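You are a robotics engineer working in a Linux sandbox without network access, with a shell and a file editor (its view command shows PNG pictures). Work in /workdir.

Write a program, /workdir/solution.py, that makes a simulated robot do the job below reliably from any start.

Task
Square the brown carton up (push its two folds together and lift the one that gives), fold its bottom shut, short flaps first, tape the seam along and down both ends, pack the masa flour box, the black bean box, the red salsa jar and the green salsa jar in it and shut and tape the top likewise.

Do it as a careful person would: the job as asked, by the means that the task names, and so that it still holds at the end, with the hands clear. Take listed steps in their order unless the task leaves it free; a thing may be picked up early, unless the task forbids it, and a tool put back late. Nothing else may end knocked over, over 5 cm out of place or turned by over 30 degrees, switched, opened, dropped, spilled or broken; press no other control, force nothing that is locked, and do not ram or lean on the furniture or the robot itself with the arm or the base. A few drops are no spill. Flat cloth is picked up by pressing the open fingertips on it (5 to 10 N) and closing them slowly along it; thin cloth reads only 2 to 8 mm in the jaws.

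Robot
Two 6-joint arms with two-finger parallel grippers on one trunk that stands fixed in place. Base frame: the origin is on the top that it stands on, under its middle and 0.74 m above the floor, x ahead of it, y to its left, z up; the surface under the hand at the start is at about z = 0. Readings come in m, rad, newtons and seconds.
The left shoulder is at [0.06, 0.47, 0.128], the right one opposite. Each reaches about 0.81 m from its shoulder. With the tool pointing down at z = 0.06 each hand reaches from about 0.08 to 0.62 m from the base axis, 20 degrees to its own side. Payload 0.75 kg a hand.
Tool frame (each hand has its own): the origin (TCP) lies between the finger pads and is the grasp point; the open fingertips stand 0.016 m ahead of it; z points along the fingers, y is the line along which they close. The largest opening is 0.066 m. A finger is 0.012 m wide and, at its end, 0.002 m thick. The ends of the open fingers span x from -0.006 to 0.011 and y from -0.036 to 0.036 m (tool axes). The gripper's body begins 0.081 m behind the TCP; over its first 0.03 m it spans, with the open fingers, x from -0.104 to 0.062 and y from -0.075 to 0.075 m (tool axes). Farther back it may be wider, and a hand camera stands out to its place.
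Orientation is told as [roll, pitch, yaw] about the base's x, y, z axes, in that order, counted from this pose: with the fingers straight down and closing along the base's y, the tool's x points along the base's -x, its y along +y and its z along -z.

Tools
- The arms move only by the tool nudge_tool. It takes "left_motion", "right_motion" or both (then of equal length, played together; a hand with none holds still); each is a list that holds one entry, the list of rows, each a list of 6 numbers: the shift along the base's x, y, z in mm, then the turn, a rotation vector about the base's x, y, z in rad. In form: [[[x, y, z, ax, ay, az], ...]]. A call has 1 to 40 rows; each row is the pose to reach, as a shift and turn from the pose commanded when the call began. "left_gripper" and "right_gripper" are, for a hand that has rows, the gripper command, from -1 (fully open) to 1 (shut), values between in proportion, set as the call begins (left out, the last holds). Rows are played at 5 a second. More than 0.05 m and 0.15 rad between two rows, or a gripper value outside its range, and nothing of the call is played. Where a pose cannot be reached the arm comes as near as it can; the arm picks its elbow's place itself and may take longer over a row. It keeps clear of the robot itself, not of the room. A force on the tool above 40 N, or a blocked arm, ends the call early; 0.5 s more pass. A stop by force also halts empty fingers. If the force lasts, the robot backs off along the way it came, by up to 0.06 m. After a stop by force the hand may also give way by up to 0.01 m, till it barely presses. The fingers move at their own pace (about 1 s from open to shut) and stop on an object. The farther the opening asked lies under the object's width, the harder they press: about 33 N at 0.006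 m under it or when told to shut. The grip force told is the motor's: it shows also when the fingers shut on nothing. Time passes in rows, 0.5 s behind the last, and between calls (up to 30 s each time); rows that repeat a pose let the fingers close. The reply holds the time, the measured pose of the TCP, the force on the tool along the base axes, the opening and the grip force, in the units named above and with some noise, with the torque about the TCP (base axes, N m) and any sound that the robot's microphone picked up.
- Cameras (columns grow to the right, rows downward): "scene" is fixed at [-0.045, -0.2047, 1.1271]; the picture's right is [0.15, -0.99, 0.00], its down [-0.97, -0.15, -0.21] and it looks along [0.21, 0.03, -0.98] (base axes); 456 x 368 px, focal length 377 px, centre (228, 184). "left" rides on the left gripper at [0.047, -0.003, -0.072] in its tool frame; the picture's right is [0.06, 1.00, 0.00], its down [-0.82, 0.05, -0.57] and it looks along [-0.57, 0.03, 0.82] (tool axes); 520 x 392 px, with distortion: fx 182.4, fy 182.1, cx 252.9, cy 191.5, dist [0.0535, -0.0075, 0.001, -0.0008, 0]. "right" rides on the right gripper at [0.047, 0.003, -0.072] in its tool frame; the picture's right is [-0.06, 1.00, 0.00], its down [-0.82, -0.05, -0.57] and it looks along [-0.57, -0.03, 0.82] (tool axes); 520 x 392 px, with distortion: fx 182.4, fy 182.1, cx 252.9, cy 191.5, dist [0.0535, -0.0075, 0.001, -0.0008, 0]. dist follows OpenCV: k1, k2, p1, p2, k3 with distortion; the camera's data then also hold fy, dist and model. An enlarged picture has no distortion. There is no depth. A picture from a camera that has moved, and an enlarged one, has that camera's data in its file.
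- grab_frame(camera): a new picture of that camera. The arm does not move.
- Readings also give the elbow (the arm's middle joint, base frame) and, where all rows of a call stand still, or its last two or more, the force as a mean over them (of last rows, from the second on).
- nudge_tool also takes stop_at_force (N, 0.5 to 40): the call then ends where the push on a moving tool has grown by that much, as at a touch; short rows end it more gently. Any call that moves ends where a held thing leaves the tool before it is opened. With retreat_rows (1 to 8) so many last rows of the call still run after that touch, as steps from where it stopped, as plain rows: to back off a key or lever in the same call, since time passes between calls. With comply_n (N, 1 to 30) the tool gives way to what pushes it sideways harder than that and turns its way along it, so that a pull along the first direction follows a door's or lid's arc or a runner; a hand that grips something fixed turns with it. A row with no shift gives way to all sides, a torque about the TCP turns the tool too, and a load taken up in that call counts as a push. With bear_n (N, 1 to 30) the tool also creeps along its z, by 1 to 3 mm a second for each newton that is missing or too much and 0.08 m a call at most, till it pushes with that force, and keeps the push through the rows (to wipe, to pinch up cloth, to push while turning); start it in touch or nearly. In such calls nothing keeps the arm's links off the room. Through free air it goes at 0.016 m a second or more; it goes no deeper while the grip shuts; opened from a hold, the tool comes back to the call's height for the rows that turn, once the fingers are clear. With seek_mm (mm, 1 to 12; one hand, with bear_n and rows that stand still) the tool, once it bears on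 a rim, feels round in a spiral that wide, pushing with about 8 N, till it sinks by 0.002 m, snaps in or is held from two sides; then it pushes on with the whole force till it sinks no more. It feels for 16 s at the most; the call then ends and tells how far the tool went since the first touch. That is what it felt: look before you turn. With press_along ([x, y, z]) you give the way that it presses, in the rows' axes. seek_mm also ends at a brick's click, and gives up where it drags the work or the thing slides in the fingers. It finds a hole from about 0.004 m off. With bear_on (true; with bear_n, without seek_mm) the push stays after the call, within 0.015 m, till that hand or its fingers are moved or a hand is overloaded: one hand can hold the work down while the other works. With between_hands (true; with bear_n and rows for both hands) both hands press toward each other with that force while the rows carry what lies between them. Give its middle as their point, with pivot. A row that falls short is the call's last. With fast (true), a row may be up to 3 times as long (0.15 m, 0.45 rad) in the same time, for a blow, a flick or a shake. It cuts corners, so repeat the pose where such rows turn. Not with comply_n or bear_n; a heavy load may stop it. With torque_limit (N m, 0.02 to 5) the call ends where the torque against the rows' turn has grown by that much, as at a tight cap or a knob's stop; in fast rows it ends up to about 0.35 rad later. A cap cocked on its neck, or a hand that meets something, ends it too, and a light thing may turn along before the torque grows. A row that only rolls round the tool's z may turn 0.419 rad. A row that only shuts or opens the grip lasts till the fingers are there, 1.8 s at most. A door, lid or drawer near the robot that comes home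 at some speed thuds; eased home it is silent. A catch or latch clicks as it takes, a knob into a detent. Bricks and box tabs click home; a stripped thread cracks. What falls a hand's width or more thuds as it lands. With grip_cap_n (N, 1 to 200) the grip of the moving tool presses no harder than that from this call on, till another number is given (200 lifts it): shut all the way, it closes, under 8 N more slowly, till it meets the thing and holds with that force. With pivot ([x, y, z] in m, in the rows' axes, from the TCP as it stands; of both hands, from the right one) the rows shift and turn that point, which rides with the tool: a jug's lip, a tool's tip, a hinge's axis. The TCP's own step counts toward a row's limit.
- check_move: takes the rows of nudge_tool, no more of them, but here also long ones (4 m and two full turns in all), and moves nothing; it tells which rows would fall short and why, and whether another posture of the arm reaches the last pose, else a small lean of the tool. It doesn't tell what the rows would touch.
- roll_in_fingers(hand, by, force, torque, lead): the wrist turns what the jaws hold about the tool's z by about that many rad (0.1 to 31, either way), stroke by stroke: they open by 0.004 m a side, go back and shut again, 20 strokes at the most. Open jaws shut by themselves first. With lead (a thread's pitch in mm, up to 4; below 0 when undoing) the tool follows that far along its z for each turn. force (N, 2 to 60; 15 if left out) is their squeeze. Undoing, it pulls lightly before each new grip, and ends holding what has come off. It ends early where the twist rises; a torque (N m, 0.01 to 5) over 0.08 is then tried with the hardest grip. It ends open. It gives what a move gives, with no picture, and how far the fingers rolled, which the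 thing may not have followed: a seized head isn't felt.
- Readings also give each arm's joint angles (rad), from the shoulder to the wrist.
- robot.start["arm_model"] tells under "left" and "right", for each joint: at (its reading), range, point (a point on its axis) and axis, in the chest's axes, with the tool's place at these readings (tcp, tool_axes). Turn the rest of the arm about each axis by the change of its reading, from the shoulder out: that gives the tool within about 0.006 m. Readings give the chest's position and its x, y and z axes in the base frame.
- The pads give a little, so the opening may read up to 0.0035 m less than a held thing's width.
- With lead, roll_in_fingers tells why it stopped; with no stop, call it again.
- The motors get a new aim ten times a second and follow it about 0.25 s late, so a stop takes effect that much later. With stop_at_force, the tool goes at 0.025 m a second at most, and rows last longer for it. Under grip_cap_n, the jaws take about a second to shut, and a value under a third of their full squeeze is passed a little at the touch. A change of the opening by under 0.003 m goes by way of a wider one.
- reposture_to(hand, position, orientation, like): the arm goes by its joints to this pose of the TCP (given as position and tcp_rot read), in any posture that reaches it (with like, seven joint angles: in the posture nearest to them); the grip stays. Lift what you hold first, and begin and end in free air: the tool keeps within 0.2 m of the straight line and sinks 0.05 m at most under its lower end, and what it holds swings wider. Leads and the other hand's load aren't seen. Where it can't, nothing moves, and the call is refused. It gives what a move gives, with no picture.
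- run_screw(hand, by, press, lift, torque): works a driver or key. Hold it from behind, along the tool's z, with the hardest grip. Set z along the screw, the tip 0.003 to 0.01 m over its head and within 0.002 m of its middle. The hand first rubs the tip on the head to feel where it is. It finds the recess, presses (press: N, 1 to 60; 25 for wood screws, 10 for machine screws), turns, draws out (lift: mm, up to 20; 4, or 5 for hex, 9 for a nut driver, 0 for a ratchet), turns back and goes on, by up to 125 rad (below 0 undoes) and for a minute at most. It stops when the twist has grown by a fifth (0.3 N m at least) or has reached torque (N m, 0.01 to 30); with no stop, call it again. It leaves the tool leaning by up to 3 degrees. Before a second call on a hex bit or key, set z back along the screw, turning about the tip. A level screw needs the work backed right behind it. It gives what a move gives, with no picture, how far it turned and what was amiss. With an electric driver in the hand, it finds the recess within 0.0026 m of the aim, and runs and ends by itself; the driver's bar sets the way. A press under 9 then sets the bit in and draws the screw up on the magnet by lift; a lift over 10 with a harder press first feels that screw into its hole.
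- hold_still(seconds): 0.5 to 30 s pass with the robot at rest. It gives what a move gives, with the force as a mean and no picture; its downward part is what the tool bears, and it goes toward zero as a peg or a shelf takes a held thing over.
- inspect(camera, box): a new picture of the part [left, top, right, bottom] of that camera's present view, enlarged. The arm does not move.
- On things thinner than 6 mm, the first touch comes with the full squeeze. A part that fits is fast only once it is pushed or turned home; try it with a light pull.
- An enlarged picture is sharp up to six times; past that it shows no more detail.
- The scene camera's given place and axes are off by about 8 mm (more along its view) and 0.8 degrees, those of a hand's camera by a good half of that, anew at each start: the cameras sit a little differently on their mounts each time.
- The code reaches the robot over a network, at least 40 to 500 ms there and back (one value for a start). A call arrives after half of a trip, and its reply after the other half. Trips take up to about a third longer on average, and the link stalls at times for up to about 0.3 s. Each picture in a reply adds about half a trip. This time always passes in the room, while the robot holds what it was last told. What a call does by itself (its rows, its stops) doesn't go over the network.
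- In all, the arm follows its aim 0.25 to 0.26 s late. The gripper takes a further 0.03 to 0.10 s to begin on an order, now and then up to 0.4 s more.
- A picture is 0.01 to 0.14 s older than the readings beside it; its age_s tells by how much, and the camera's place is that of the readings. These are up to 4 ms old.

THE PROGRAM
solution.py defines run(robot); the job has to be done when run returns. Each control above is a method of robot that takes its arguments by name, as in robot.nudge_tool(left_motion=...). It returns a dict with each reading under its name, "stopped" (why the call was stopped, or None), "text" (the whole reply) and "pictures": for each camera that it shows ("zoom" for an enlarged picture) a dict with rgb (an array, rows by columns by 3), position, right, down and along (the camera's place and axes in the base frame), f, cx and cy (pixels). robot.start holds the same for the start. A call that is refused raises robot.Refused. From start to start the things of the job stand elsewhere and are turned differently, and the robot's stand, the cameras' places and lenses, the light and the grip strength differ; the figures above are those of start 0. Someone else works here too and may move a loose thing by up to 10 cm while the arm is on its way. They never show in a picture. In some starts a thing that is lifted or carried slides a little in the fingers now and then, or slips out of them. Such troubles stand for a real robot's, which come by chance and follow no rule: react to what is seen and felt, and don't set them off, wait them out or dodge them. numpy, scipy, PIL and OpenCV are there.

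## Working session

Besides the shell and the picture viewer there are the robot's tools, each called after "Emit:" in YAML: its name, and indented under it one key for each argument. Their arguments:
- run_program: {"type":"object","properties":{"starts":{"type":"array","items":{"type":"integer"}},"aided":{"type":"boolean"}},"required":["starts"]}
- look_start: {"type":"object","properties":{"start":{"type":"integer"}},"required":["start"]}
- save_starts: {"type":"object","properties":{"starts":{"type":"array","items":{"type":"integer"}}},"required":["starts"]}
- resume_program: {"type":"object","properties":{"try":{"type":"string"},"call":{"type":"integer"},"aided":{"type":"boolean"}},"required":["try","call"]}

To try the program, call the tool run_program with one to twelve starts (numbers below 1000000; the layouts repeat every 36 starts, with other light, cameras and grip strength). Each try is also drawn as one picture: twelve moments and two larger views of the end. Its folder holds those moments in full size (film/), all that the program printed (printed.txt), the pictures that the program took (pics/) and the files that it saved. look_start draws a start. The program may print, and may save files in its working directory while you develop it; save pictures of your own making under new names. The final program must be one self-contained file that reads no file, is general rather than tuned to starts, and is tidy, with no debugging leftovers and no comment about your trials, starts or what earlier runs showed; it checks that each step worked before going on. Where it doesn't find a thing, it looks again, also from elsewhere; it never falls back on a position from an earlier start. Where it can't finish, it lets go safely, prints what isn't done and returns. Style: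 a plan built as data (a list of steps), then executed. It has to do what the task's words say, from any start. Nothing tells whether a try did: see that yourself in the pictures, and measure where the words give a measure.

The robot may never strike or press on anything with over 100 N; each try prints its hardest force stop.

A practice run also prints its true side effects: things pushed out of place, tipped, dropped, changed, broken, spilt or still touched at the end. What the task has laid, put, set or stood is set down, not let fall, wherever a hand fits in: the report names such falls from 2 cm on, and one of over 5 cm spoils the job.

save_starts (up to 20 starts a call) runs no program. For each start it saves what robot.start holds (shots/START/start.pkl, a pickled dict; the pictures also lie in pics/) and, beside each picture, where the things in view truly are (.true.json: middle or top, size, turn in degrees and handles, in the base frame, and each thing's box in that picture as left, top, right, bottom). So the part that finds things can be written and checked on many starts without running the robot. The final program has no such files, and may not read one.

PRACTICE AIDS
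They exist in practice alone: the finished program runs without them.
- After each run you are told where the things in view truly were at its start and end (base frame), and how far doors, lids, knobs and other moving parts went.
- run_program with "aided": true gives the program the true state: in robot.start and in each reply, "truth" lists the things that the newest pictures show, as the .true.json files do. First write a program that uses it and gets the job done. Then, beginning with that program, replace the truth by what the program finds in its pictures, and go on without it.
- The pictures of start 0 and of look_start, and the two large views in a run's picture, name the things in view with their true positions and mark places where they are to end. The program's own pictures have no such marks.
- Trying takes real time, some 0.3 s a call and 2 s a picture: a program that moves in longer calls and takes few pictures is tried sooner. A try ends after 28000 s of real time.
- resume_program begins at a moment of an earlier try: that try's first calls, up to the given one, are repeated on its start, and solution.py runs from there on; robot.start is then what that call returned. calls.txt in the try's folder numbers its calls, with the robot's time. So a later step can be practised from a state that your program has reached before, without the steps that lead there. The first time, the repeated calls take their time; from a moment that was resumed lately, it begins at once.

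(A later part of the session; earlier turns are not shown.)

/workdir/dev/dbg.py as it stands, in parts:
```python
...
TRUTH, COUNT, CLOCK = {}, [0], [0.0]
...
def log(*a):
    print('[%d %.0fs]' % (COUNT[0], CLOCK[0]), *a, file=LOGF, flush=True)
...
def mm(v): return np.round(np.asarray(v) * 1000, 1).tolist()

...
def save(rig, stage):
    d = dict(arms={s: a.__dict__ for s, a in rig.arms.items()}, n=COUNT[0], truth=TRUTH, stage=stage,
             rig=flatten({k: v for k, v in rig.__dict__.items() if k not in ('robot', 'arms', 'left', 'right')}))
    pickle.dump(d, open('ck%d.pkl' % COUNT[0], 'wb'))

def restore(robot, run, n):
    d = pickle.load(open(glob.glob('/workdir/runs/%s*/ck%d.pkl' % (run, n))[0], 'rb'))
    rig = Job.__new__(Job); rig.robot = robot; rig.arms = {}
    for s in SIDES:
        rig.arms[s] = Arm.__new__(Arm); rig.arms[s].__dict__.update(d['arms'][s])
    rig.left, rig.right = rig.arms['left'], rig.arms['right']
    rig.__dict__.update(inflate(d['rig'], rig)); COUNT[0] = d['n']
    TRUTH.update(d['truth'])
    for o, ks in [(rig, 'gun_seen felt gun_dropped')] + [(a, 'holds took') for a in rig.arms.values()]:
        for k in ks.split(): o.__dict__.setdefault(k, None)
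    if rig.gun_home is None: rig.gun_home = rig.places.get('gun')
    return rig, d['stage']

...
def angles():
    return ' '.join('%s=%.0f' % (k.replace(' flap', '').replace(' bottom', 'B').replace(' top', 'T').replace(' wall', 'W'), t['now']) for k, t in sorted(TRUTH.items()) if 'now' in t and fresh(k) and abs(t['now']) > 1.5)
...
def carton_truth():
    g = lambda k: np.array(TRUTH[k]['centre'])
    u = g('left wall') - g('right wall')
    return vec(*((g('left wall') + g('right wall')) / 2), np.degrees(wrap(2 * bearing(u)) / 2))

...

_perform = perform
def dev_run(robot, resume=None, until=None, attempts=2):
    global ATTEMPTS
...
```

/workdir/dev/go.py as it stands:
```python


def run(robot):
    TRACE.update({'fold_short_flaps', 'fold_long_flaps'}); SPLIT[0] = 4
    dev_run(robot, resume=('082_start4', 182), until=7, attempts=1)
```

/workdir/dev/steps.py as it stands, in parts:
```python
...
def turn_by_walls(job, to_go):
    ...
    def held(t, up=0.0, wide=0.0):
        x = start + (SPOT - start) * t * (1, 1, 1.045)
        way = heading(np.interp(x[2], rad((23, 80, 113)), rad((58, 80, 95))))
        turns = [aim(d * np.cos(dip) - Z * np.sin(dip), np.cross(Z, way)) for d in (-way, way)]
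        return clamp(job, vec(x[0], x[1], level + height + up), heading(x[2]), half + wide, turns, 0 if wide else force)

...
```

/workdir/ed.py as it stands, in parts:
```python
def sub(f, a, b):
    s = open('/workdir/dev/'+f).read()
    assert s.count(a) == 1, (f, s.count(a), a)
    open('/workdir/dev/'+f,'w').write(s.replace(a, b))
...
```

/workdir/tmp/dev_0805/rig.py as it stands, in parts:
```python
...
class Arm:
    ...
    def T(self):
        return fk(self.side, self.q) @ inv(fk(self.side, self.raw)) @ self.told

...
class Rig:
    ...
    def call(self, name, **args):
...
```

```bash
cd /workdir && cat > tmp/p.py <<'EOF'
import sys; sys.path.insert(0, '/workdir')
from ed import *
sub('dev/steps.py', "half + wide, turns, 0 if wide else force)", "half + wide, turns, 0 if wide else min(force, 5 + 10 * t))")
sub('dev/dbg.py', "_perform = perform\n", '''_back_off = back_off
def back_off(job):
    try:
        n = COUNT[0]
        for name, kw in [('inspect', dict(camera='scene', box=[110, 110, 330, 290])), ('grab_frame', dict(camera='left')), ('grab_frame', dict(camera='right'))]:
            r = job.call(name, **kw)
            from PIL import Image
            Image.fromarray(list(r['pictures'].values())[0]['rgb']).save('fail%d_%s.png' % (n, kw['camera']))
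        log('FAILSTATE', *['%s %s F %s' % (a.side, mm(a.T[:3, 3]), a.force.tolist()) for a in job.arms.values()], np.round(carton_truth() * (1000, 1000, 1000, 1), 1).tolist() if 'left wall' in TRUTH and 'right wall' in TRUTH else '', angles())
    except Exception as e:
        log('hook', repr(e))
    _back_off(job)

_perform = perform
''')
EOF
python tmp/p.py; printf '\n\ndef run(robot):\n    dev_run(robot, attempts=4)\n' > dev/go.py; ./mk.sh go.py; sed -n '/^class Rig/,$p' dev/rig.py
```

```text
class Rig:
    """The robot's controls, in true poses."""

    def __init__(self, robot):
        self.robot = robot
        self.arms = {s: Arm(s, robot.start) for s in SIDES}
        self.left, self.right = self.arms['left'], self.arms['right']
        self.lenses = {name: Camera(robot.start['pictures'][name]) for name in ('scene', *SIDES)}
        self.scene = self.lenses['scene']
        self.tints = {name: table_tint(lens) for name, lens in self.lenses.items()}
        self.mounts = {s: inv(self.arms[s].told) @ self.lenses[s].told for s in SIDES}
        self.heard = ''
        self.boxes = dict(FIXTURES)

    def call(self, name, **args):
        try:
            reply = getattr(self.robot, name)(**args)
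        except self.robot.Refused as refusal:
            for arm in self.arms.values():
                arm.resync()
            raise Trouble('%s was refused (%s)' % (name, refusal))
        if 'left_position' in reply:
            for arm in self.arms.values():
                arm.take(reply)
        return reply

    def play(self, joints, gaps=None):
        """Runs the arms together through lists of joint angles."""
        n = max(len(j) for j in joints.values())
        cmds = {a: a.commands(list(j) + [j[-1]] * (n - len(j))) for a, j in joints.items()}
        rows, last = {a: [] for a in cmds}, {a: a.cmd for a in cmds}
        for i in range(n):
            steps = [apart(last[a], c[i]) for a, c in cmds.items()]
            k = int(max(max(d / 0.049, t / 0.147) for d, t in steps)) + 1
            for a, c in cmds.items():
                rows[a] += [blend(last[a], c[i], (j + 1) / k) for j in range(k)]
                last[a] = c[i]
        self.heard = ''
        for i in range(0, len(rows[a]), 40):
            args = {}
            for a, poses in rows.items():
                args[a.side + '_motion'] = [[
                    np.r_[(T[:3, 3] - a.cmd[:3, 3]) * 1000, rotvec(T[:3, :3] @ a.cmd[:3, :3].T)].round(5).tolist()
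                    for T in poses[i:i + 40]]]
                a.cmd = poses[i:i + 40][-1]
                if gaps and a in gaps:
                    args[a.side + '_gripper'] = float(1 - 2 * np.clip(gaps[a] / OPEN, 0, 1))
            reply = self.call('nudge_tool', **args)
            self.heard += reply['text']
            if reply['stopped'] or 'out of reach' in reply['text']:
                for a in rows:
                    a.resync()
                raise Trouble('a move ended early (%s)' % (reply['stopped'] or 'out of reach'))

    def move(self, arm, *targets, speed=0.15, spin=0.6):
        self.play({arm: arm.solve(path_of(arm.aimed, targets, speed, spin))})

    def move_both(self, *pairs, speed=0.15, spin=0.6):
        """The left and the right hand through pairs of targets, arriving at each pair together."""
        paths, last = {self.left: [], self.right: []}, (self.left.aimed, self.right.aimed)
        for pair in pairs:
            n = max(len(path_of(A, [B], speed, spin)) for A, B in zip(last, pair))
            for path, A, B in zip(paths.values(), last, pair):
                path += [blend(A, B, (i + 1) / n) for i in range(n)]
            last = pair
        self.play({a: a.solve(p) for a, p in paths.items()})

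    def other(self, arm):
        return self.left if arm is self.right else self.right

    def space(self, arm, without=()):
        other = self.other(arm)
        boxes = {name: box for name, box in self.boxes.items() if name not in without}
        return Space(arm.side, boxes, balls(other.side, other.goal, other.load), arm.load)

    def posture(self, arm, poses):
        """The joint angles nearest to the present ones from which the tool can pass through these poses."""
        path = [poses[0]] + path_of(poses[0], poses[1:])
        for q in sorted(postures(arm.side, poses[0]), key=lambda q: length([arm.goal, q])):
            try:
                joints = arm.solve(path, q)
            except Trouble:
                continue
            if len(joints) < 2 or np.abs(np.diff(joints, axis=0)).max() < 0.6:
                return q
        raise Trouble('the %s arm cannot reach %s' % (arm.side, np.round(poses[-1][:3, 3], 3)))

    def travel(self, arm, goal, *onward, gap=None):
        """Goes round what is in the way, to joint angles or to a pose from which the onward poses are reached."""
        q = goal if goal.ndim == 1 else self.posture(arm, [goal, *onward])
        gaps = None if gap is None else {arm: gap}
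        if gap is None and arm.anchored and np.abs(arm.goal - q).max() < 0.001:
            return
        for last in (False, False, True):
            try:
                if not arm.anchored or apart(arm.T, arm.aimed)[0] > 0.007:
                    self.anchor(arm, arm.q)
                corners, start, arm.trim = [], arm.goal, np.zeros(6)
                for end in self.space(arm).route(arm.goal, q):
                    if start[4] * end[4] < 0:
                        before, after = np.clip((start[4] - np.sign(start[4]) * vec(0.25, -0.25)) / (start[4] - end[4]), 0, 1)
                        self.play({arm: arm.swing(corners + [start + (end - start) * before])}, gaps)
                        self.anchor(arm, start + (end - start) * after)
                        corners = []
                    corners.append(end)
                    start = end
                self.play({arm: arm.swing(corners) + [q]}, gaps)
                if np.abs(arm.q - q).max() > 0.2:
                    arm.resync()
                    raise Trouble('the %s arm ended in another posture' % arm.side)
                return
            except Trouble:
                if last or (arm.load is not None and arm.gap < 0.01):
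                    raise

    def travel_both(self, pairs, gaps=(OPEN, OPEN)):
        """Each hand in turn to the first of these pairs of poses."""
        for i, arm in ((1, self.right), (0, self.left)):
            self.travel(arm, *[pair[i] for pair in pairs], gap=gaps[i])

    def anchor(self, arm, q):
        """Commands joint angles outright; this also takes the wrist through its stretched posture."""
        arm.trim = np.zeros(6)
        T = arm.commands([q])[0]
        self.call('reposture_to', hand=arm.side, position=T[:3, 3].tolist(),
                  orientation=Rot.from_matrix(T[:3, :3] @ DOWN).as_euler('xyz').tolist(),
                  like=np.insert((q - arm.offset) * SIGN[arm.side], 2, 0).tolist())
        arm.cmd, arm.anchored = T, True

    def settle(self, *arms, within=0.0015, tries=2):
        """Takes out what the joints have fallen short by, in free air."""
        for _ in range(tries):
            off = [a for a in arms if apart(a.T, a.aimed)[0] > within]
            if not off:
                return
            for a in off:
                error = a.goal - a.q
                a.lean = np.where(abs(error) > 0.002, np.sign(error), a.lean)
                a.trim += np.clip(error, -0.01, 0.01) * 0.8
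            self.play({a: [a.goal] for a in off})

    def grip(self, arm, gap):
        self.play({arm: [arm.goal] * 4}, {arm: gap})

    def place_of(self, name):
        if name == 'scene':
            return self.scene.T
        return self.arms[name].T @ self.mounts[name] @ self.arms[name].lens

    def look(self, name, around):
        """A picture from a camera, enlarged to the given points."""
        lens, place = self.lenses[name], self.place_of(name)
        size = vec(*lens.rgb.shape[1::-1])
        px = np.clip(lens.project(np.reshape(around, (-1, 3)), place), 0, size)
        half = size / 2 * np.clip((np.ptp(px, axis=0) / size).max(), 1 / 6, 1)
        middle = np.clip((px.min(0) + px.max(0)) / 2, half, size - half)
        box = np.r_[middle - half, middle + half].round().astype(int).tolist()
        view = View(self.call('inspect', camera=name, box=box)['pictures']['zoom'], self.tints[name])
        view.T = self.place_of(name)
        if name == 'scene':
            for arm in self.arms.values():
                view.hide(*balls(arm.side, arm.q))
                view.hide(np.linspace(*chain(arm.side, arm.q)[1][2:4], 12), 0.03)
        return viewTraceback (most recent call last):
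  File "/workdir/tmp/p.py", line 3, in <module>
    sub('dev/steps.py', "half + wide, turns, 0 if wide else force)", "half + wide, turns, 0 if wide else min(force, 5 + 10 * t))")
    ~~~^^^^^^^^^^^^^^^^^^^^^^^^^^^^^^^^^^^^^^^^^^^^^^^^^^^^^^^^^^^^^^^^^^^^^^^^^^^^^^^^^^^^^^^^^^^^^^^^^^^^^^^^^^^^^^^^^^^^^^^^^^^
  File "/workdir/ed.py", line 2, in sub
    s = open('/workdir/dev/'+f).read()
        ~~~~^^^^^^^^^^^^^^^^^^^
FileNotFoundError: [Errno 2] No such file or directory: '/workdir/dev/dev/steps.py'
```

Emit:
run_program:
  starts: [11,13,14,15,16,40,53,42]
  aided: true

```text
start 11: the program ran to its end; ended at 1355 s after 673 calls; force stops 0; side effects: none; picture: runs/085_start11/film.png
truly, at the start (base frame, m): masa flour box middle [0.154, -0.014, 0.038], turned -169.0 degrees; brown carton inside top [0.052, -0.245, 0.079], turned -90.0 degrees; black bean box middle [0.379, -0.199, 0.033], turned -109.0 degrees; red salsa jar middle [0.24, 0.128, 0.036], turned 148.0 degrees; green salsa jar middle [0.346, -0.094, 0.036], turned 7.0 degrees; red tape gun middle [0.315, -0.443, 0.029], turned -86.0 degrees; carton leaflet middle [0.531, -0.3, 0.133], turned -90.0 degrees; brown carton back top flap middle [0.186, -0.395, 0.011], turned to 0.0 degrees (shut 90.0, open 0.0); brown carton back wall middle [0.097, -0.395, 0.011], turned to 178.0 degrees (shut 90.0, open 0.0); brown carton front top flap middle [0.186, -0.245, 0.002], turned to 0.0 degrees (shut 90.0, open 0.0); brown carton left top flap middle [0.182, -0.215, 0.008], turned to 0.0 degrees (shut 90.0, open 0.0)
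truly, at the end (base frame, m): brown carton middle [0.204, 0.083, 0.052], turned 22.0 degrees; red tape gun middle [0.318, -0.455, 0.029], turned -86.0 degrees; brown carton front top flap middle [0.218, 0.047, 0.103], turned to 90.1 degrees (shut 90.0, open 0.0); brown carton right top flap middle [0.297, 0.037, 0.099], turned to 90.0 degrees (shut 90.0, open 0.0); carton leaflet middle [0.531, -0.3, 0.133], turned -90.0 degrees; brown carton back wall middle [0.262, -0.06, 0.052], turned to 90.2 degrees (shut 90.0, open 0.0); brown carton back top flap middle [0.248, -0.024, 0.103], turned to 90.3 degrees (shut 90.0, open 0.0); brown carton left top flap middle [0.17, -0.014, 0.099], turned to 90.0 degrees (shut 90.0, open 0.0); brown carton left wall middle [0.134, -0.029, 0.052], turned to 89.8 degrees (shut 90.0, open 0.0)
truly, parts that move: brown carton back top flap turns from 90 (shut) to 0 (open) degrees: 0 at the start, -81.6 to 90.3 on the way, 90.3 at the end; brown carton back wall turns from 90 (shut) to 0 (open) degrees: 178 at the start, 45 to 178 on the way, 90.2 at the end; brown carton front top flap turns from 90 (shut) to 0 (open) degrees: 0 at the start, -82.6 to 90.8 on the way, 90.1 at the end; brown carton left top flap turns from 90 (shut) to 0 (open) degrees: 0 at the start, -40.3 to 104.4 on the way, 90 at the end; brown carton back bottom flap turns from 90 (shut) to 0 (open) degrees: 0 at the start, 0 to 90.7 on the way, 90 at the end; brown carton left wall turns from 90 (shut) to 0 (open) degrees: 2 at the start, 2 to 135 on the way, 89.8 at the end; brown carton front bottom flap turns from 90 (shut) to 0 (open) degrees: 0 at the start, -2.8 to 90.3 on the way, 90 at the end; brown carton left bottom flap turns from 90 (shut) to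 0 (open) degrees: 0 at the start, 0 to 99.4 on the way, 89.7 at the end
Could not pack the black bean box: a move ended early (stopped in row 5 (left hand): the held thing left the tool; the commanded pose is now the measured one).
ok 673 1354.6

start 13: the program ran to its end; ended at 1357 s after 675 calls; force stops 0; side effects: none; picture: runs/085_start13/film.png
truly, at the start (base frame, m): masa flour box middle [0.271, 0.071, 0.038], turned -153.0 degrees; brown carton inside top [0.052, -0.245, 0.079], turned -90.0 degrees; black bean box middle [0.146, -0.022, 0.033], turned -4.0 degrees; red salsa jar middle [0.16, 0.073, 0.036], turned 17.0 degrees; green salsa jar middle [0.366, -0.041, 0.036], turned 48.0 degrees; red tape gun middle [0.315, -0.443, 0.029], turned -86.0 degrees; brown carton back top flap middle [0.186, -0.395, 0.011], turned to 0.0 degrees (shut 90.0, open 0.0); carton leaflet middle [0.531, -0.3, 0.133], turned -90.0 degrees; brown carton back wall middle [0.097, -0.395, 0.011], turned to 178.0 degrees (shut 90.0, open 0.0); brown carton front top flap middle [0.186, -0.245, 0.002], turned to 0.0 degrees (shut 90.0, open 0.0); brown carton left top flap middle [0.182, -0.215, 0.008], turned to 0.0 degrees (shut 90.0, open 0.0); brown carton back bottom flap middle [0.008, -0.395, 0.011], turned to 0.0 degrees (shut 90.0, open 0.0); brown carton left wall middle [0.097, -0.215, 0.008], turned to 2.0 degrees (shut 90.0, open 0.0)
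truly, at the end (base frame, m): brown carton middle [0.201, 0.087, 0.052], turned 22.0 degrees; red tape gun middle [0.315, -0.453, 0.029], turned -86.0 degrees; brown carton front top flap middle [0.215, 0.052, 0.103], turned to 90.1 degrees (shut 90.0, open 0.0); brown carton right top flap middle [0.293, 0.042, 0.099], turned to 90.0 degrees (shut 90.0, open 0.0); carton leaflet middle [0.531, -0.3, 0.133], turned -90.0 degrees; brown carton back top flap middle [0.244, -0.02, 0.103], turned to 90.3 degrees (shut 90.0, open 0.0); brown carton left top flap middle [0.166, -0.009, 0.099], turned to 90.0 degrees (shut 90.0, open 0.0); brown carton back wall middle [0.258, -0.055, 0.052], turned to 90.2 degrees (shut 90.0, open 0.0); brown carton left wall middle [0.13, -0.024, 0.052], turned to 89.8 degrees (shut 90.0, open 0.0)
truly, parts that move: brown carton back top flap turns from 90 (shut) to 0 (open) degrees: 0 at the start, -80 to 90.3 on the way, 90.3 at the end; brown carton back wall turns from 90 (shut) to 0 (open) degrees: 178 at the start, 45 to 178 on the way, 90.2 at the end; brown carton front top flap turns from 90 (shut) to 0 (open) degrees: 0 at the start, -84 to 90.8 on the way, 90.1 at the end; brown carton left top flap turns from 90 (shut) to 0 (open) degrees: 0 at the start, -39.9 to 104.4 on the way, 90 at the end; brown carton back bottom flap turns from 90 (shut) to 0 (open) degrees: 0 at the start, -0.4 to 90.7 on the way, 90 at the end; brown carton left wall turns from 90 (shut) to 0 (open) degrees: 2 at the start, 2 to 135 on the way, 89.8 at the end; brown carton front bottom flap turns from 90 (shut) to 0 (open) degrees: 0 at the start, -2.9 to 90.3 on the way, 90 at the end; brown carton left bottom flap turns from 90 (shut) to 0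 (open) degrees: 0 at the start, 0 to 98.9 on the way, 89.7 at the end
ok 675 1357.2

start 14: the program ran to its end; ended at 1857 s after 803 calls; force stops 0; side effects: none; picture: runs/085_start14/film.png
truly, at the start (base frame, m): masa flour box middle [0.369, -0.117, 0.038], turned -162.0 degrees; brown carton inside top [0.081, -0.305, 0.079], turned -82.0 degrees; black bean box middle [0.276, -0.084, 0.033], turned -82.0 degrees; red salsa jar middle [0.128, -0.043, 0.036], turned -152.0 degrees; green salsa jar middle [0.286, 0.024, 0.036], turned -35.0 degrees; red tape gun middle [0.319, -0.416, 0.029], turned -86.0 degrees; brown carton left top flap middle [0.205, -0.256, 0.008], turned to 0.0 degrees (shut 90.0, open 0.0); brown carton front top flap middle [0.213, -0.286, 0.002], turned to 0.0 degrees (shut 90.0, open 0.0); brown carton back top flap middle [0.234, -0.434, 0.011], turned to 0.0 degrees (shut 90.0, open 0.0); brown carton left wall middle [0.121, -0.268, 0.008], turned to 2.0 degrees (shut 90.0, open 0.0); brown carton back wall middle [0.146, -0.447, 0.011], turned to 178.0 degrees (shut 90.0, open 0.0); brown carton left bottom flap middle [0.037, -0.281, 0.008], turned to 0.0 degrees (shut 90.0, open 0.0); brown carton front bottom flap middle [0.037, -0.311, 0.002], turned to 0.0 degrees (shut 90.0, open 0.0); carton leaflet middle [0.609, -0.216, 0.133], turned -88.0 degrees; brown carton back bottom flap middle [0.058, -0.459, 0.011], turned to 0.0 degrees (shut 90.0, open 0.0)
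truly, at the end (base frame, m): brown carton middle [0.211, 0.084, 0.052], turned 24.0 degrees; red tape gun middle [0.316, -0.42, 0.029], turned -86.0 degrees; brown carton front top flap middle [0.226, 0.049, 0.103], turned to 90.1 degrees (shut 90.0, open 0.0); brown carton right top flap middle [0.301, 0.041, 0.099], turned to 90.0 degrees (shut 90.0, open 0.0); brown carton back top flap middle [0.252, -0.024, 0.103], turned to 90.3 degrees (shut 90.0, open 0.0); brown carton back wall middle [0.267, -0.059, 0.052], turned to 88.2 degrees (shut 90.0, open 0.0); brown carton left top flap middle [0.176, -0.016, 0.099], turned to 90.0 degrees (shut 90.0, open 0.0); brown carton left wall middle [0.141, -0.03, 0.052], turned to 91.8 degrees (shut 90.0, open 0.0)
truly, parts that move: brown carton left top flap turns from 90 (shut) to 0 (open) degrees: 0 at the start, -40.9 to 104.4 on the way, 90 at the end; brown carton front top flap turns from 90 (shut) to 0 (open) degrees: 0 at the start, -83.6 to 90.7 on the way, 90.1 at the end; brown carton back top flap turns from 90 (shut) to 0 (open) degrees: 0 at the start, -79.8 to 90.3 on the way, 90.3 at the end; brown carton left wall turns from 90 (shut) to 0 (open) degrees: 2 at the start, 2 to 135 on the way, 91.8 at the end; brown carton back wall turns from 90 (shut) to 0 (open) degrees: 178 at the start, 45 to 178 on the way, 88.2 at the end; brown carton left bottom flap turns from 90 (shut) to 0 (open) degrees: 0 at the start, 0 to 98.3 on the way, 89.7 at the end; brown carton front bottom flap turns from 90 (shut) to 0 (open) degrees: 0 at the start, -3 to 90.3 on the way, 90 at the end; brown carton back bottom flap turns from 90 (shut) to 0 (open) degrees: 0 at the start, -0.6 to 90.5 on the way, 90 at the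 end
Could not find the things: one of the things could not be found.
Could not find the things: one of the things could not be found.
Could not shut the top: the right flap is not shut.
ok 803 1856.6

start 15: the program ran to its end; ended at 1534 s after 818 calls; force stops 0; side effects: none; picture: runs/085_start15/film.png
truly, at the start (base frame, m): masa flour box middle [0.293, -0.026, 0.038], turned 36.0 degrees; brown carton inside top [0.028, -0.247, 0.079], turned -108.0 degrees; black bean box middle [0.33, -0.18, 0.033], turned 165.0 degrees; red salsa jar middle [0.167, -0.005, 0.036], turned 108.0 degrees; green salsa jar middle [0.149, 0.11, 0.036], turned -12.0 degrees; red tape gun middle [0.284, -0.395, 0.029], turned -82.0 degrees; carton leaflet middle [0.485, -0.303, 0.133], turned -91.0 degrees; brown carton back top flap middle [0.11, -0.43, 0.011], turned to 0.0 degrees (shut 90.0, open 0.0); brown carton front top flap middle [0.155, -0.287, 0.002], turned to 0.0 degrees (shut 90.0, open 0.0); brown carton left top flap middle [0.161, -0.257, 0.008], turned to 0.0 degrees (shut 90.0, open 0.0); brown carton back wall middle [0.025, -0.403, 0.011], turned to 178.0 degrees (shut 90.0, open 0.0); brown carton left wall middle [0.08, -0.232, 0.008], turned to 2.0 degrees (shut 90.0, open 0.0)
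truly, at the end (base frame, m): red tape gun middle [0.288, -0.4, 0.029], turned -82.0 degrees; carton leaflet middle [0.485, -0.303, 0.133], turned -91.0 degrees; brown carton front top flap middle [0.221, 0.051, 0.103], turned to 90.1 degrees (shut 90.0, open 0.0); brown carton back top flap middle [0.247, -0.021, 0.103], turned to 90.3 degrees (shut 90.0, open 0.0); brown carton back wall middle [0.263, -0.056, 0.052], turned to 87.8 degrees (shut 90.0, open 0.0); brown carton left top flap middle [0.172, -0.015, 0.099], turned to 90.0 degrees (shut 90.0, open 0.0); brown carton left wall middle [0.137, -0.029, 0.052], turned to 92.2 degrees (shut 90.0, open 0.0)
truly, parts that move: brown carton back top flap turns from 90 (shut) to 0 (open) degrees: 0 at the start, -82.5 to 90.3 on the way, 90.3 at the end; brown carton front top flap turns from 90 (shut) to 0 (open) degrees: 0 at the start, -85 to 90.5 on the way, 90.1 at the end; brown carton left top flap turns from 90 (shut) to 0 (open) degrees: 0 at the start, -36.7 to 104.4 on the way, 90 at the end; brown carton back wall turns from 90 (shut) to 0 (open) degrees: 178 at the start, 45 to 178 on the way, 87.8 at the end; brown carton left wall turns from 90 (shut) to 0 (open) degrees: 2 at the start, 2 to 135 on the way, 92.2 at the end; brown carton back bottom flap turns from 90 (shut) to 0 (open) degrees: 0 at the start, -0.1 to 90.8 on the way, 90 at the end; brown carton front bottom flap turns from 90 (shut) to 0 (open) degrees: 0 at the start, -7.2 to 90.3 on the way, 90 at the end; brown carton left bottom flap turns from 90 (shut) to 0 (open) degrees: 0 at the start, 0 to 116.6 on the way, 89.7 at the end
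Could not shut the bottom: the right flap is not shut.
Could not tape the bottom seam and one end: the tape does not stick.
ok 818 1533.6

start 16: the program ran to its end; ended at 252 s after 150 calls; force stops 0; side effects: none; picture: runs/085_start16/film.png
truly, at the start (base frame, m): masa flour box middle [0.346, -0.14, 0.038], turned 103.0 degrees; brown carton inside top [0.038, -0.266, 0.079], turned -81.0 degrees; black bean box middle [0.239, 0.041, 0.033], turned -162.0 degrees; red salsa jar middle [0.044, -0.085, 0.036], turned -89.0 degrees; green salsa jar middle [0.331, -0.004, 0.036], turned 170.0 degrees; red tape gun middle [0.325, -0.411, 0.029], turned -84.0 degrees; brown carton back top flap middle [0.194, -0.392, 0.011], turned to 0.0 degrees (shut 90.0, open 0.0); brown carton back wall middle [0.107, -0.407, 0.011], turned to 178.0 degrees (shut 90.0, open 0.0); brown carton front top flap middle [0.17, -0.244, 0.002], turned to 0.0 degrees (shut 90.0, open 0.0); brown carton left top flap middle [0.161, -0.215, 0.008], turned to 0.0 degrees (shut 90.0, open 0.0); brown carton back bottom flap middle [0.019, -0.421, 0.011], turned to 0.0 degrees (shut 90.0, open 0.0); carton leaflet middle [0.571, -0.289, 0.133], turned -76.0 degrees; brown carton left wall middle [0.078, -0.229, 0.008], turned to 2.0 degrees (shut 90.0, open 0.0); brown carton front bottom flap middle [-0.005, -0.273, 0.002], turned to 0.0 degrees (shut 90.0, open 0.0); brown carton left bottom flap middle [-0.006, -0.243, 0.008], turned to 0.0 degrees (shut 90.0, open 0.0)
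truly, at the end (base frame, m): masa flour box middle [0.346, -0.14, 0.038], turned 103.0 degrees; brown carton inside top [0.038, -0.266, 0.079], turned -81.0 degrees; black bean box middle [0.239, 0.041, 0.033], turned -162.0 degrees; red salsa jar middle [0.044, -0.085, 0.036], turned -89.0 degrees; green salsa jar middle [0.331, -0.004, 0.036], turned 170.0 degrees; brown carton back top flap middle [0.194, -0.392, 0.011], turned to 0.0 degrees (shut 90.0, open 0.0); red tape gun middle [0.325, -0.411, 0.029], turned -84.0 degrees; brown carton back wall middle [0.107, -0.407, 0.011], turned to 178.0 degrees (shut 90.0, open 0.0); brown carton front top flap middle [0.17, -0.244, 0.002], turned to 0.0 degrees (shut 90.0, open 0.0); brown carton back bottom flap middle [0.019, -0.421, 0.011], turned to 0.0 degrees (shut 90.0, open 0.0); brown carton left top flap middle [0.161, -0.215, 0.008], turned to 0.0 degrees (shut 90.0, open 0.0); brown carton left wall middle [0.078, -0.229, 0.008], turned to 2.0 degrees (shut 90.0, open 0.0); brown carton front bottom flap middle [-0.005, -0.273, 0.002], turned to 0.0 degrees (shut 90.0, open 0.0); brown carton left bottom flap middle [-0.006, -0.243, 0.008], turned to 0.0 degrees (shut 90.0, open 0.0); carton leaflet middle [0.571, -0.289, 0.133], turned -76.0 degrees
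truly, parts that move: brown carton back top flap turns from 90 (shut) to 0 (open) degrees: 0 at the start, 0 to 0 on the way, 0 at the end; brown carton back wall turns from 90 (shut) to 0 (open) degrees: 178 at the start, 178 to 178 on the way, 178 at the end; brown carton front top flap turns from 90 (shut) to 0 (open) degrees: 0 at the start, 0 to 0 on the way, 0 at the end; brown carton left top flap turns from 90 (shut) to 0 (open) degrees: 0 at the start, 0 to 0 on the way, 0 at the end; brown carton back bottom flap turns from 90 (shut) to 0 (open) degrees: 0 at the start, 0 to 0 on the way, 0 at the end; brown carton left wall turns from 90 (shut) to 0 (open) degrees: 2 at the start, 2 to 2 on the way, 2 at the end; brown carton front bottom flap turns from 90 (shut) to 0 (open) degrees: 0 at the start, 0 to 0 on the way, 0 at the end; brown carton left bottom flap turns from 90 (shut) to 0 (open) degrees: 0 at the start, 0 to 0 on the way, 0 at the end
Could not find the things: one of the things could not be found.
Could not find the things: one of the things could not be found.
Could not find the things: one of the things could not be found.
Could not find the things: one of the things could not be found.
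Not done: find the things 150

start 40: the program ran to its end; ended at 315 s after 180 calls; force stops 0; side effects: none; picture: runs/085_start40/film.png
truly, at the start (base frame, m): masa flour box middle [0.286, -0.074, 0.038], turned 124.0 degrees; brown carton inside top [0.052, -0.245, 0.079], turned -90.0 degrees; black bean box middle [0.337, -0.205, 0.033], turned -3.0 degrees; red salsa jar middle [0.184, 0.087, 0.036], turned 50.0 degrees; green salsa jar middle [0.148, -0.031, 0.036], turned -75.0 degrees; red tape gun middle [0.315, -0.443, 0.029], turned -86.0 degrees; brown carton back top flap middle [0.186, -0.395, 0.011], turned to 0.0 degrees (shut 90.0, open 0.0); carton leaflet middle [0.531, -0.3, 0.133], turned -90.0 degrees; brown carton back wall middle [0.097, -0.395, 0.011], turned to 178.0 degrees (shut 90.0, open 0.0); brown carton front top flap middle [0.186, -0.245, 0.002], turned to 0.0 degrees (shut 90.0, open 0.0); brown carton left top flap middle [0.182, -0.215, 0.008], turned to 0.0 degrees (shut 90.0, open 0.0); brown carton back bottom flap middle [0.008, -0.395, 0.011], turned to 0.0 degrees (shut 90.0, open 0.0)
truly, at the end (base frame, m): masa flour box middle [0.286, -0.074, 0.038], turned 124.0 degrees; brown carton inside top [0.052, -0.245, 0.079], turned -90.0 degrees; black bean box middle [0.337, -0.205, 0.033], turned -3.0 degrees; red salsa jar middle [0.184, 0.087, 0.036], turned 50.0 degrees; green salsa jar middle [0.148, -0.031, 0.036], turned -75.0 degrees; brown carton back top flap middle [0.186, -0.395, 0.011], turned to 0.0 degrees (shut 90.0, open 0.0); red tape gun middle [0.315, -0.443, 0.029], turned -86.0 degrees; brown carton back wall middle [0.097, -0.395, 0.011], turned to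 178.0 degrees (shut 90.0, open 0.0); brown carton front top flap middle [0.186, -0.245, 0.002], turned to 0.0 degrees (shut 90.0, open 0.0); brown carton left top flap middle [0.182, -0.215, 0.008], turned to 0.0 degrees (shut 90.0, open 0.0); brown carton back bottom flap middle [0.008, -0.395, 0.011], turned to 0.0 degrees (shut 90.0, open 0.0); brown carton left wall middle [0.097, -0.215, 0.008], turned to 2.0 degrees (shut 90.0, open 0.0); carton leaflet middle [0.531, -0.3, 0.133], turned -90.0 degrees; brown carton front bottom flap middle [0.008, -0.245, 0.002], turned to 0.0 degrees (shut 90.0, open 0.0); brown carton left bottom flap middle [0.012, -0.215, 0.008], turned to 0.0 degrees (shut 90.0, open 0.0)
truly, parts that move: brown carton back top flap turns from 90 (shut) to 0 (open) degrees: 0 at the start, 0 to 0 on the way, 0 at the end; brown carton back wall turns from 90 (shut) to 0 (open) degrees: 178 at the start, 178 to 178 on the way, 178 at the end; brown carton front top flap turns from 90 (shut) to 0 (open) degrees: 0 at the start, 0 to 0 on the way, 0 at the end; brown carton left top flap turns from 90 (shut) to 0 (open) degrees: 0 at the start, 0 to 0 on the way, 0 at the end; brown carton back bottom flap turns from 90 (shut) to 0 (open) degrees: 0 at the start, 0 to 0 on the way, 0 at the end; brown carton left wall turns from 90 (shut) to 0 (open) degrees: 2 at the start, 2 to 2 on the way, 2 at the end; brown carton front bottom flap turns from 90 (shut) to 0 (open) degrees: 0 at the start, 0 to 0 on the way, 0 at the end; brown carton left bottom flap turns from 90 (shut) to 0 (open) degrees: 0 at the start, 0 to 0 on the way, 0 at the end
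Could not calibrate the arms and cameras: the leaflet was not seen well enough to calibrate on.
Could not calibrate the arms and cameras: the leaflet was not seen well enough to calibrate on.
Could not calibrate the arms and cameras: the leaflet was not seen well enough to calibrate on.
Could not calibrate the arms and cameras: the leaflet was not seen well enough to calibrate on.
Not done: calibrate the arms and cameras 180

start 53: the program ran to its end; ended at 422 s after 242 calls; force stops 0; side effects: none; picture: runs/085_start53/film.png
truly, at the start (base frame, m): masa flour box middle [0.302, -0.113, 0.038], turned 38.0 degrees; brown carton inside top [0.002, -0.195, 0.079], turned -90.0 degrees; black bean box middle [0.257, 0.129, 0.033], turned 61.0 degrees; red salsa jar middle [0.136, -0.005, 0.036], turned 74.0 degrees; green salsa jar middle [0.171, 0.116, 0.036], turned -176.0 degrees; red tape gun middle [0.265, -0.393, 0.029], turned -86.0 degrees; carton leaflet middle [0.481, -0.25, 0.133], turned -90.0 degrees; brown carton back top flap middle [0.136, -0.345, 0.011], turned to 0.0 degrees (shut 90.0, open 0.0); brown carton back wall middle [0.047, -0.345, 0.011], turned to 178.0 degrees (shut 90.0, open 0.0); brown carton front top flap middle [0.136, -0.195, 0.002], turned to 0.0 degrees (shut 90.0, open 0.0); brown carton left top flap middle [0.132, -0.165, 0.008], turned to 0.0 degrees (shut 90.0, open 0.0)
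truly, at the end (base frame, m): masa flour box middle [0.42, 0.351, 0.038], turned 161.0 degrees; brown carton inside top [0.174, 0.113, 0.079], turned -99.0 degrees; black bean box middle [0.431, 0.546, 0.033], turned -168.0 degrees; red salsa jar middle [0.44, 0.446, 0.036], turned 149.0 degrees; green salsa jar middle [0.401, 0.639, 0.036], turned -91.0 degrees; red tape gun middle [0.274, -0.39, 0.029], turned -97.0 degrees; brown carton left wall middle [0.223, 0.136, 0.008], turned to 2.0 degrees (shut 90.0, open 0.0); brown carton left bottom flap middle [0.139, 0.15, 0.008], turned to 0.0 degrees (shut 90.0, open 0.0); carton leaflet middle [0.481, -0.25, 0.133], turned -90.0 degrees; brown carton left top flap middle [0.307, 0.122, 0.008], turned to 0.0 degrees (shut 90.0, open 0.0); brown carton front bottom flap middle [0.13, 0.121, 0.002], turned to 0.1 degrees (shut 90.0, open 0.0); brown carton front top flap middle [0.306, 0.092, 0.002], turned to 0.1 degrees (shut 90.0, open 0.0); brown carton right top flap middle [0.272, -0.085, 0.004], turned to -0.0 degrees (shut 90.0, open 0.0); brown carton right wall middle [0.188, -0.072, 0.004], turned to 2.0 degrees (shut 90.0, open 0.0); brown carton back top flap middle [0.281, -0.056, 0.011], turned to -0.1 degrees (shut 90.0, open 0.0); brown carton back wall middle [0.193, -0.042, 0.011], turned to 178.0 degrees (shut 90.0, open 0.0)
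truly, parts that move: brown carton back top flap turns from 90 (shut) to 0 (open) degrees: 0 at the start, -0.1 to 0 on the way, -0.1 at the end; brown carton back wall turns from 90 (shut) to 0 (open) degrees: 178 at the start, 178 to 178 on the way, 178 at the end; brown carton front top flap turns from 90 (shut) to 0 (open) degrees: 0 at the start, 0 to 0.1 on the way, 0.1 at the end; brown carton left top flap turns from 90 (shut) to 0 (open) degrees: 0 at the start, 0 to 0 on the way, 0 at the end; brown carton back bottom flap turns from 90 (shut) to 0 (open) degrees: 0 at the start, 0 to 0 on the way, 0 at the end; brown carton left wall turns from 90 (shut) to 0 (open) degrees: 2 at the start, 2 to 2 on the way, 2 at the end; brown carton front bottom flap turns from 90 (shut) to 0 (open) degrees: 0 at the start, 0 to 0.1 on the way, 0.1 at the end; brown carton left bottom flap turns from 90 (shut) to 0 (open) degrees: 0 at the start, 0 to 0 on the way, 0 at the end
Could not clear the table: the red salsa jar is not between the fingers.
Could not stand the carton on its top: the carton is not open.
Could not stand the carton on its top: the carton is not open.
Could not stand the carton on its top: the carton is not open.
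Could not stand the carton on its top: the carton is not open.
Not done: stand the carton on its top 242

start 42: the program ran to its end; ended at 760 s after 371 calls; force stops 4, the hardest at 50 N; side effects: none; picture: runs/085_start42/film.png
truly, at the start (base frame, m): masa flour box middle [0.25, -0.184, 0.038], turned -104.0 degrees; brown carton inside top [0.002, -0.263, 0.079], turned -95.0 degrees; black bean box middle [0.305, -0.28, 0.033], turned -4.0 degrees; red salsa jar middle [0.148, 0.073, 0.036], turned 179.0 degrees; green salsa jar middle [0.015, -0.109, 0.036], turned -179.0 degrees; carton leaflet middle [0.479, -0.291, 0.133], turned -89.0 degrees; red tape gun middle [0.278, -0.497, 0.029], turned -81.0 degrees; brown carton back top flap middle [0.122, -0.425, 0.011], turned to 0.0 degrees (shut 90.0, open 0.0); brown carton front top flap middle [0.135, -0.275, 0.002], turned to 0.0 degrees (shut 90.0, open 0.0); brown carton left top flap middle [0.134, -0.245, 0.008], turned to 0.0 degrees (shut 90.0, open 0.0); brown carton back wall middle [0.033, -0.417, 0.011], turned to 178.0 degrees (shut 90.0, open 0.0)
truly, at the end (base frame, m): masa flour box middle [0.424, 0.454, 0.038], turned -2.0 degrees; brown carton inside top [0.16, 0.311, 0.079], turned -89.0 degrees; black bean box middle [0.406, 0.36, 0.033], turned 163.0 degrees; red salsa jar middle [0.381, 0.646, 0.036], turned -83.0 degrees; green salsa jar middle [0.416, 0.551, 0.036], turned -4.0 degrees; brown carton left wall middle [0.204, 0.346, 0.03], turned to 18.7 degrees (shut 90.0, open 0.0); brown carton left top flap middle [0.289, 0.348, 0.03], turned to 0.0 degrees (shut 90.0, open 0.0); red tape gun middle [0.279, -0.497, 0.029], turned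 -82.0 degrees; brown carton left bottom flap middle [0.119, 0.344, 0.029], turned to 1.0 degrees (shut 90.0, open 0.0); brown carton back wall middle [0.208, 0.17, 0.054], turned to 161.3 degrees (shut 90.0, open 0.0); brown carton back top flap middle [0.297, 0.172, 0.054], turned to -0.1 degrees (shut 90.0, open 0.0); brown carton front bottom flap middle [0.116, 0.31, 0.002], turned to 0.0 degrees (shut 90.0, open 0.0); brown carton back bottom flap middle [0.119, 0.168, 0.054], turned to 0.0 degrees (shut 90.0, open 0.0); carton leaflet middle [0.482, -0.292, 0.133], turned -90.0 degrees; brown carton right wall middle [0.209, 0.135, 0.026], turned to 18.7 degrees (shut 90.0, open 0.0); brown carton right top flap middle [0.294, 0.137, 0.026], turned to 0.0 degrees (shut 90.0, open 0.0)
truly, parts that move: brown carton back top flap turns from 90 (shut) to 0 (open) degrees: 0 at the start, -1.4 to 0 on the way, -0.1 at the end; brown carton front top flap turns from 90 (shut) to 0 (open) degrees: 0 at the start, 0 to 0.2 on the way, 0.1 at the end; brown carton left top flap turns from 90 (shut) to 0 (open) degrees: 0 at the start, 0 to 0 on the way, 0 at the end; brown carton back wall turns from 90 (shut) to 0 (open) degrees: 178 at the start, 80.7 to 178 on the way, 161.3 at the end; brown carton left wall turns from 90 (shut) to 0 (open) degrees: 2 at the start, 2 to 99.3 on the way, 18.7 at the end; brown carton back bottom flap turns from 90 (shut) to 0 (open) degrees: 0 at the start, 0 to 0 on the way, 0 at the end; brown carton front bottom flap turns from 90 (shut) to 0 (open) degrees: 0 at the start, -0.1 to 0.8 on the way, 0 at the end; brown carton left bottom flap turns from 90 (shut) to 0 (open) degrees: 0 at the start, 0 to 2.7 on the way, 1 at the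 end
Could not square the carton up: a move ended early (stopped in row 7 (left hand): the force on the tool passed its limit at 50 N (the readings are from after the stop); the commanded pose is now the measured one).
Could not square the carton up: a move ended early (stopped in row 18 (right hand): the force on the tool passed its limit at 41 N (the readings are from after the stop); the commanded pose is now the measured one).
Could not square the carton up: a move ended early (stopped in row 3 (left hand): the force on the tool passed its limit at 46 N (the readings are from after the stop); the commanded pose is now the measured one).
While backing off: a move ended early (stopped in row 1 (left hand): the force on the tool passed its limit at 48 N (the readings are from after the stop); the commanded pose is now the measured one).
Could not crease the short bottom flaps: the carton does not stand as it should.
Could not crease the short bottom flaps: the carton does not stand as it should.
Could not crease the short bottom flaps: the carton does not stand as it should.
Could not crease the short bottom flaps: the carton does not stand as it should.
Not done: crease the short bottom flaps 371
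```

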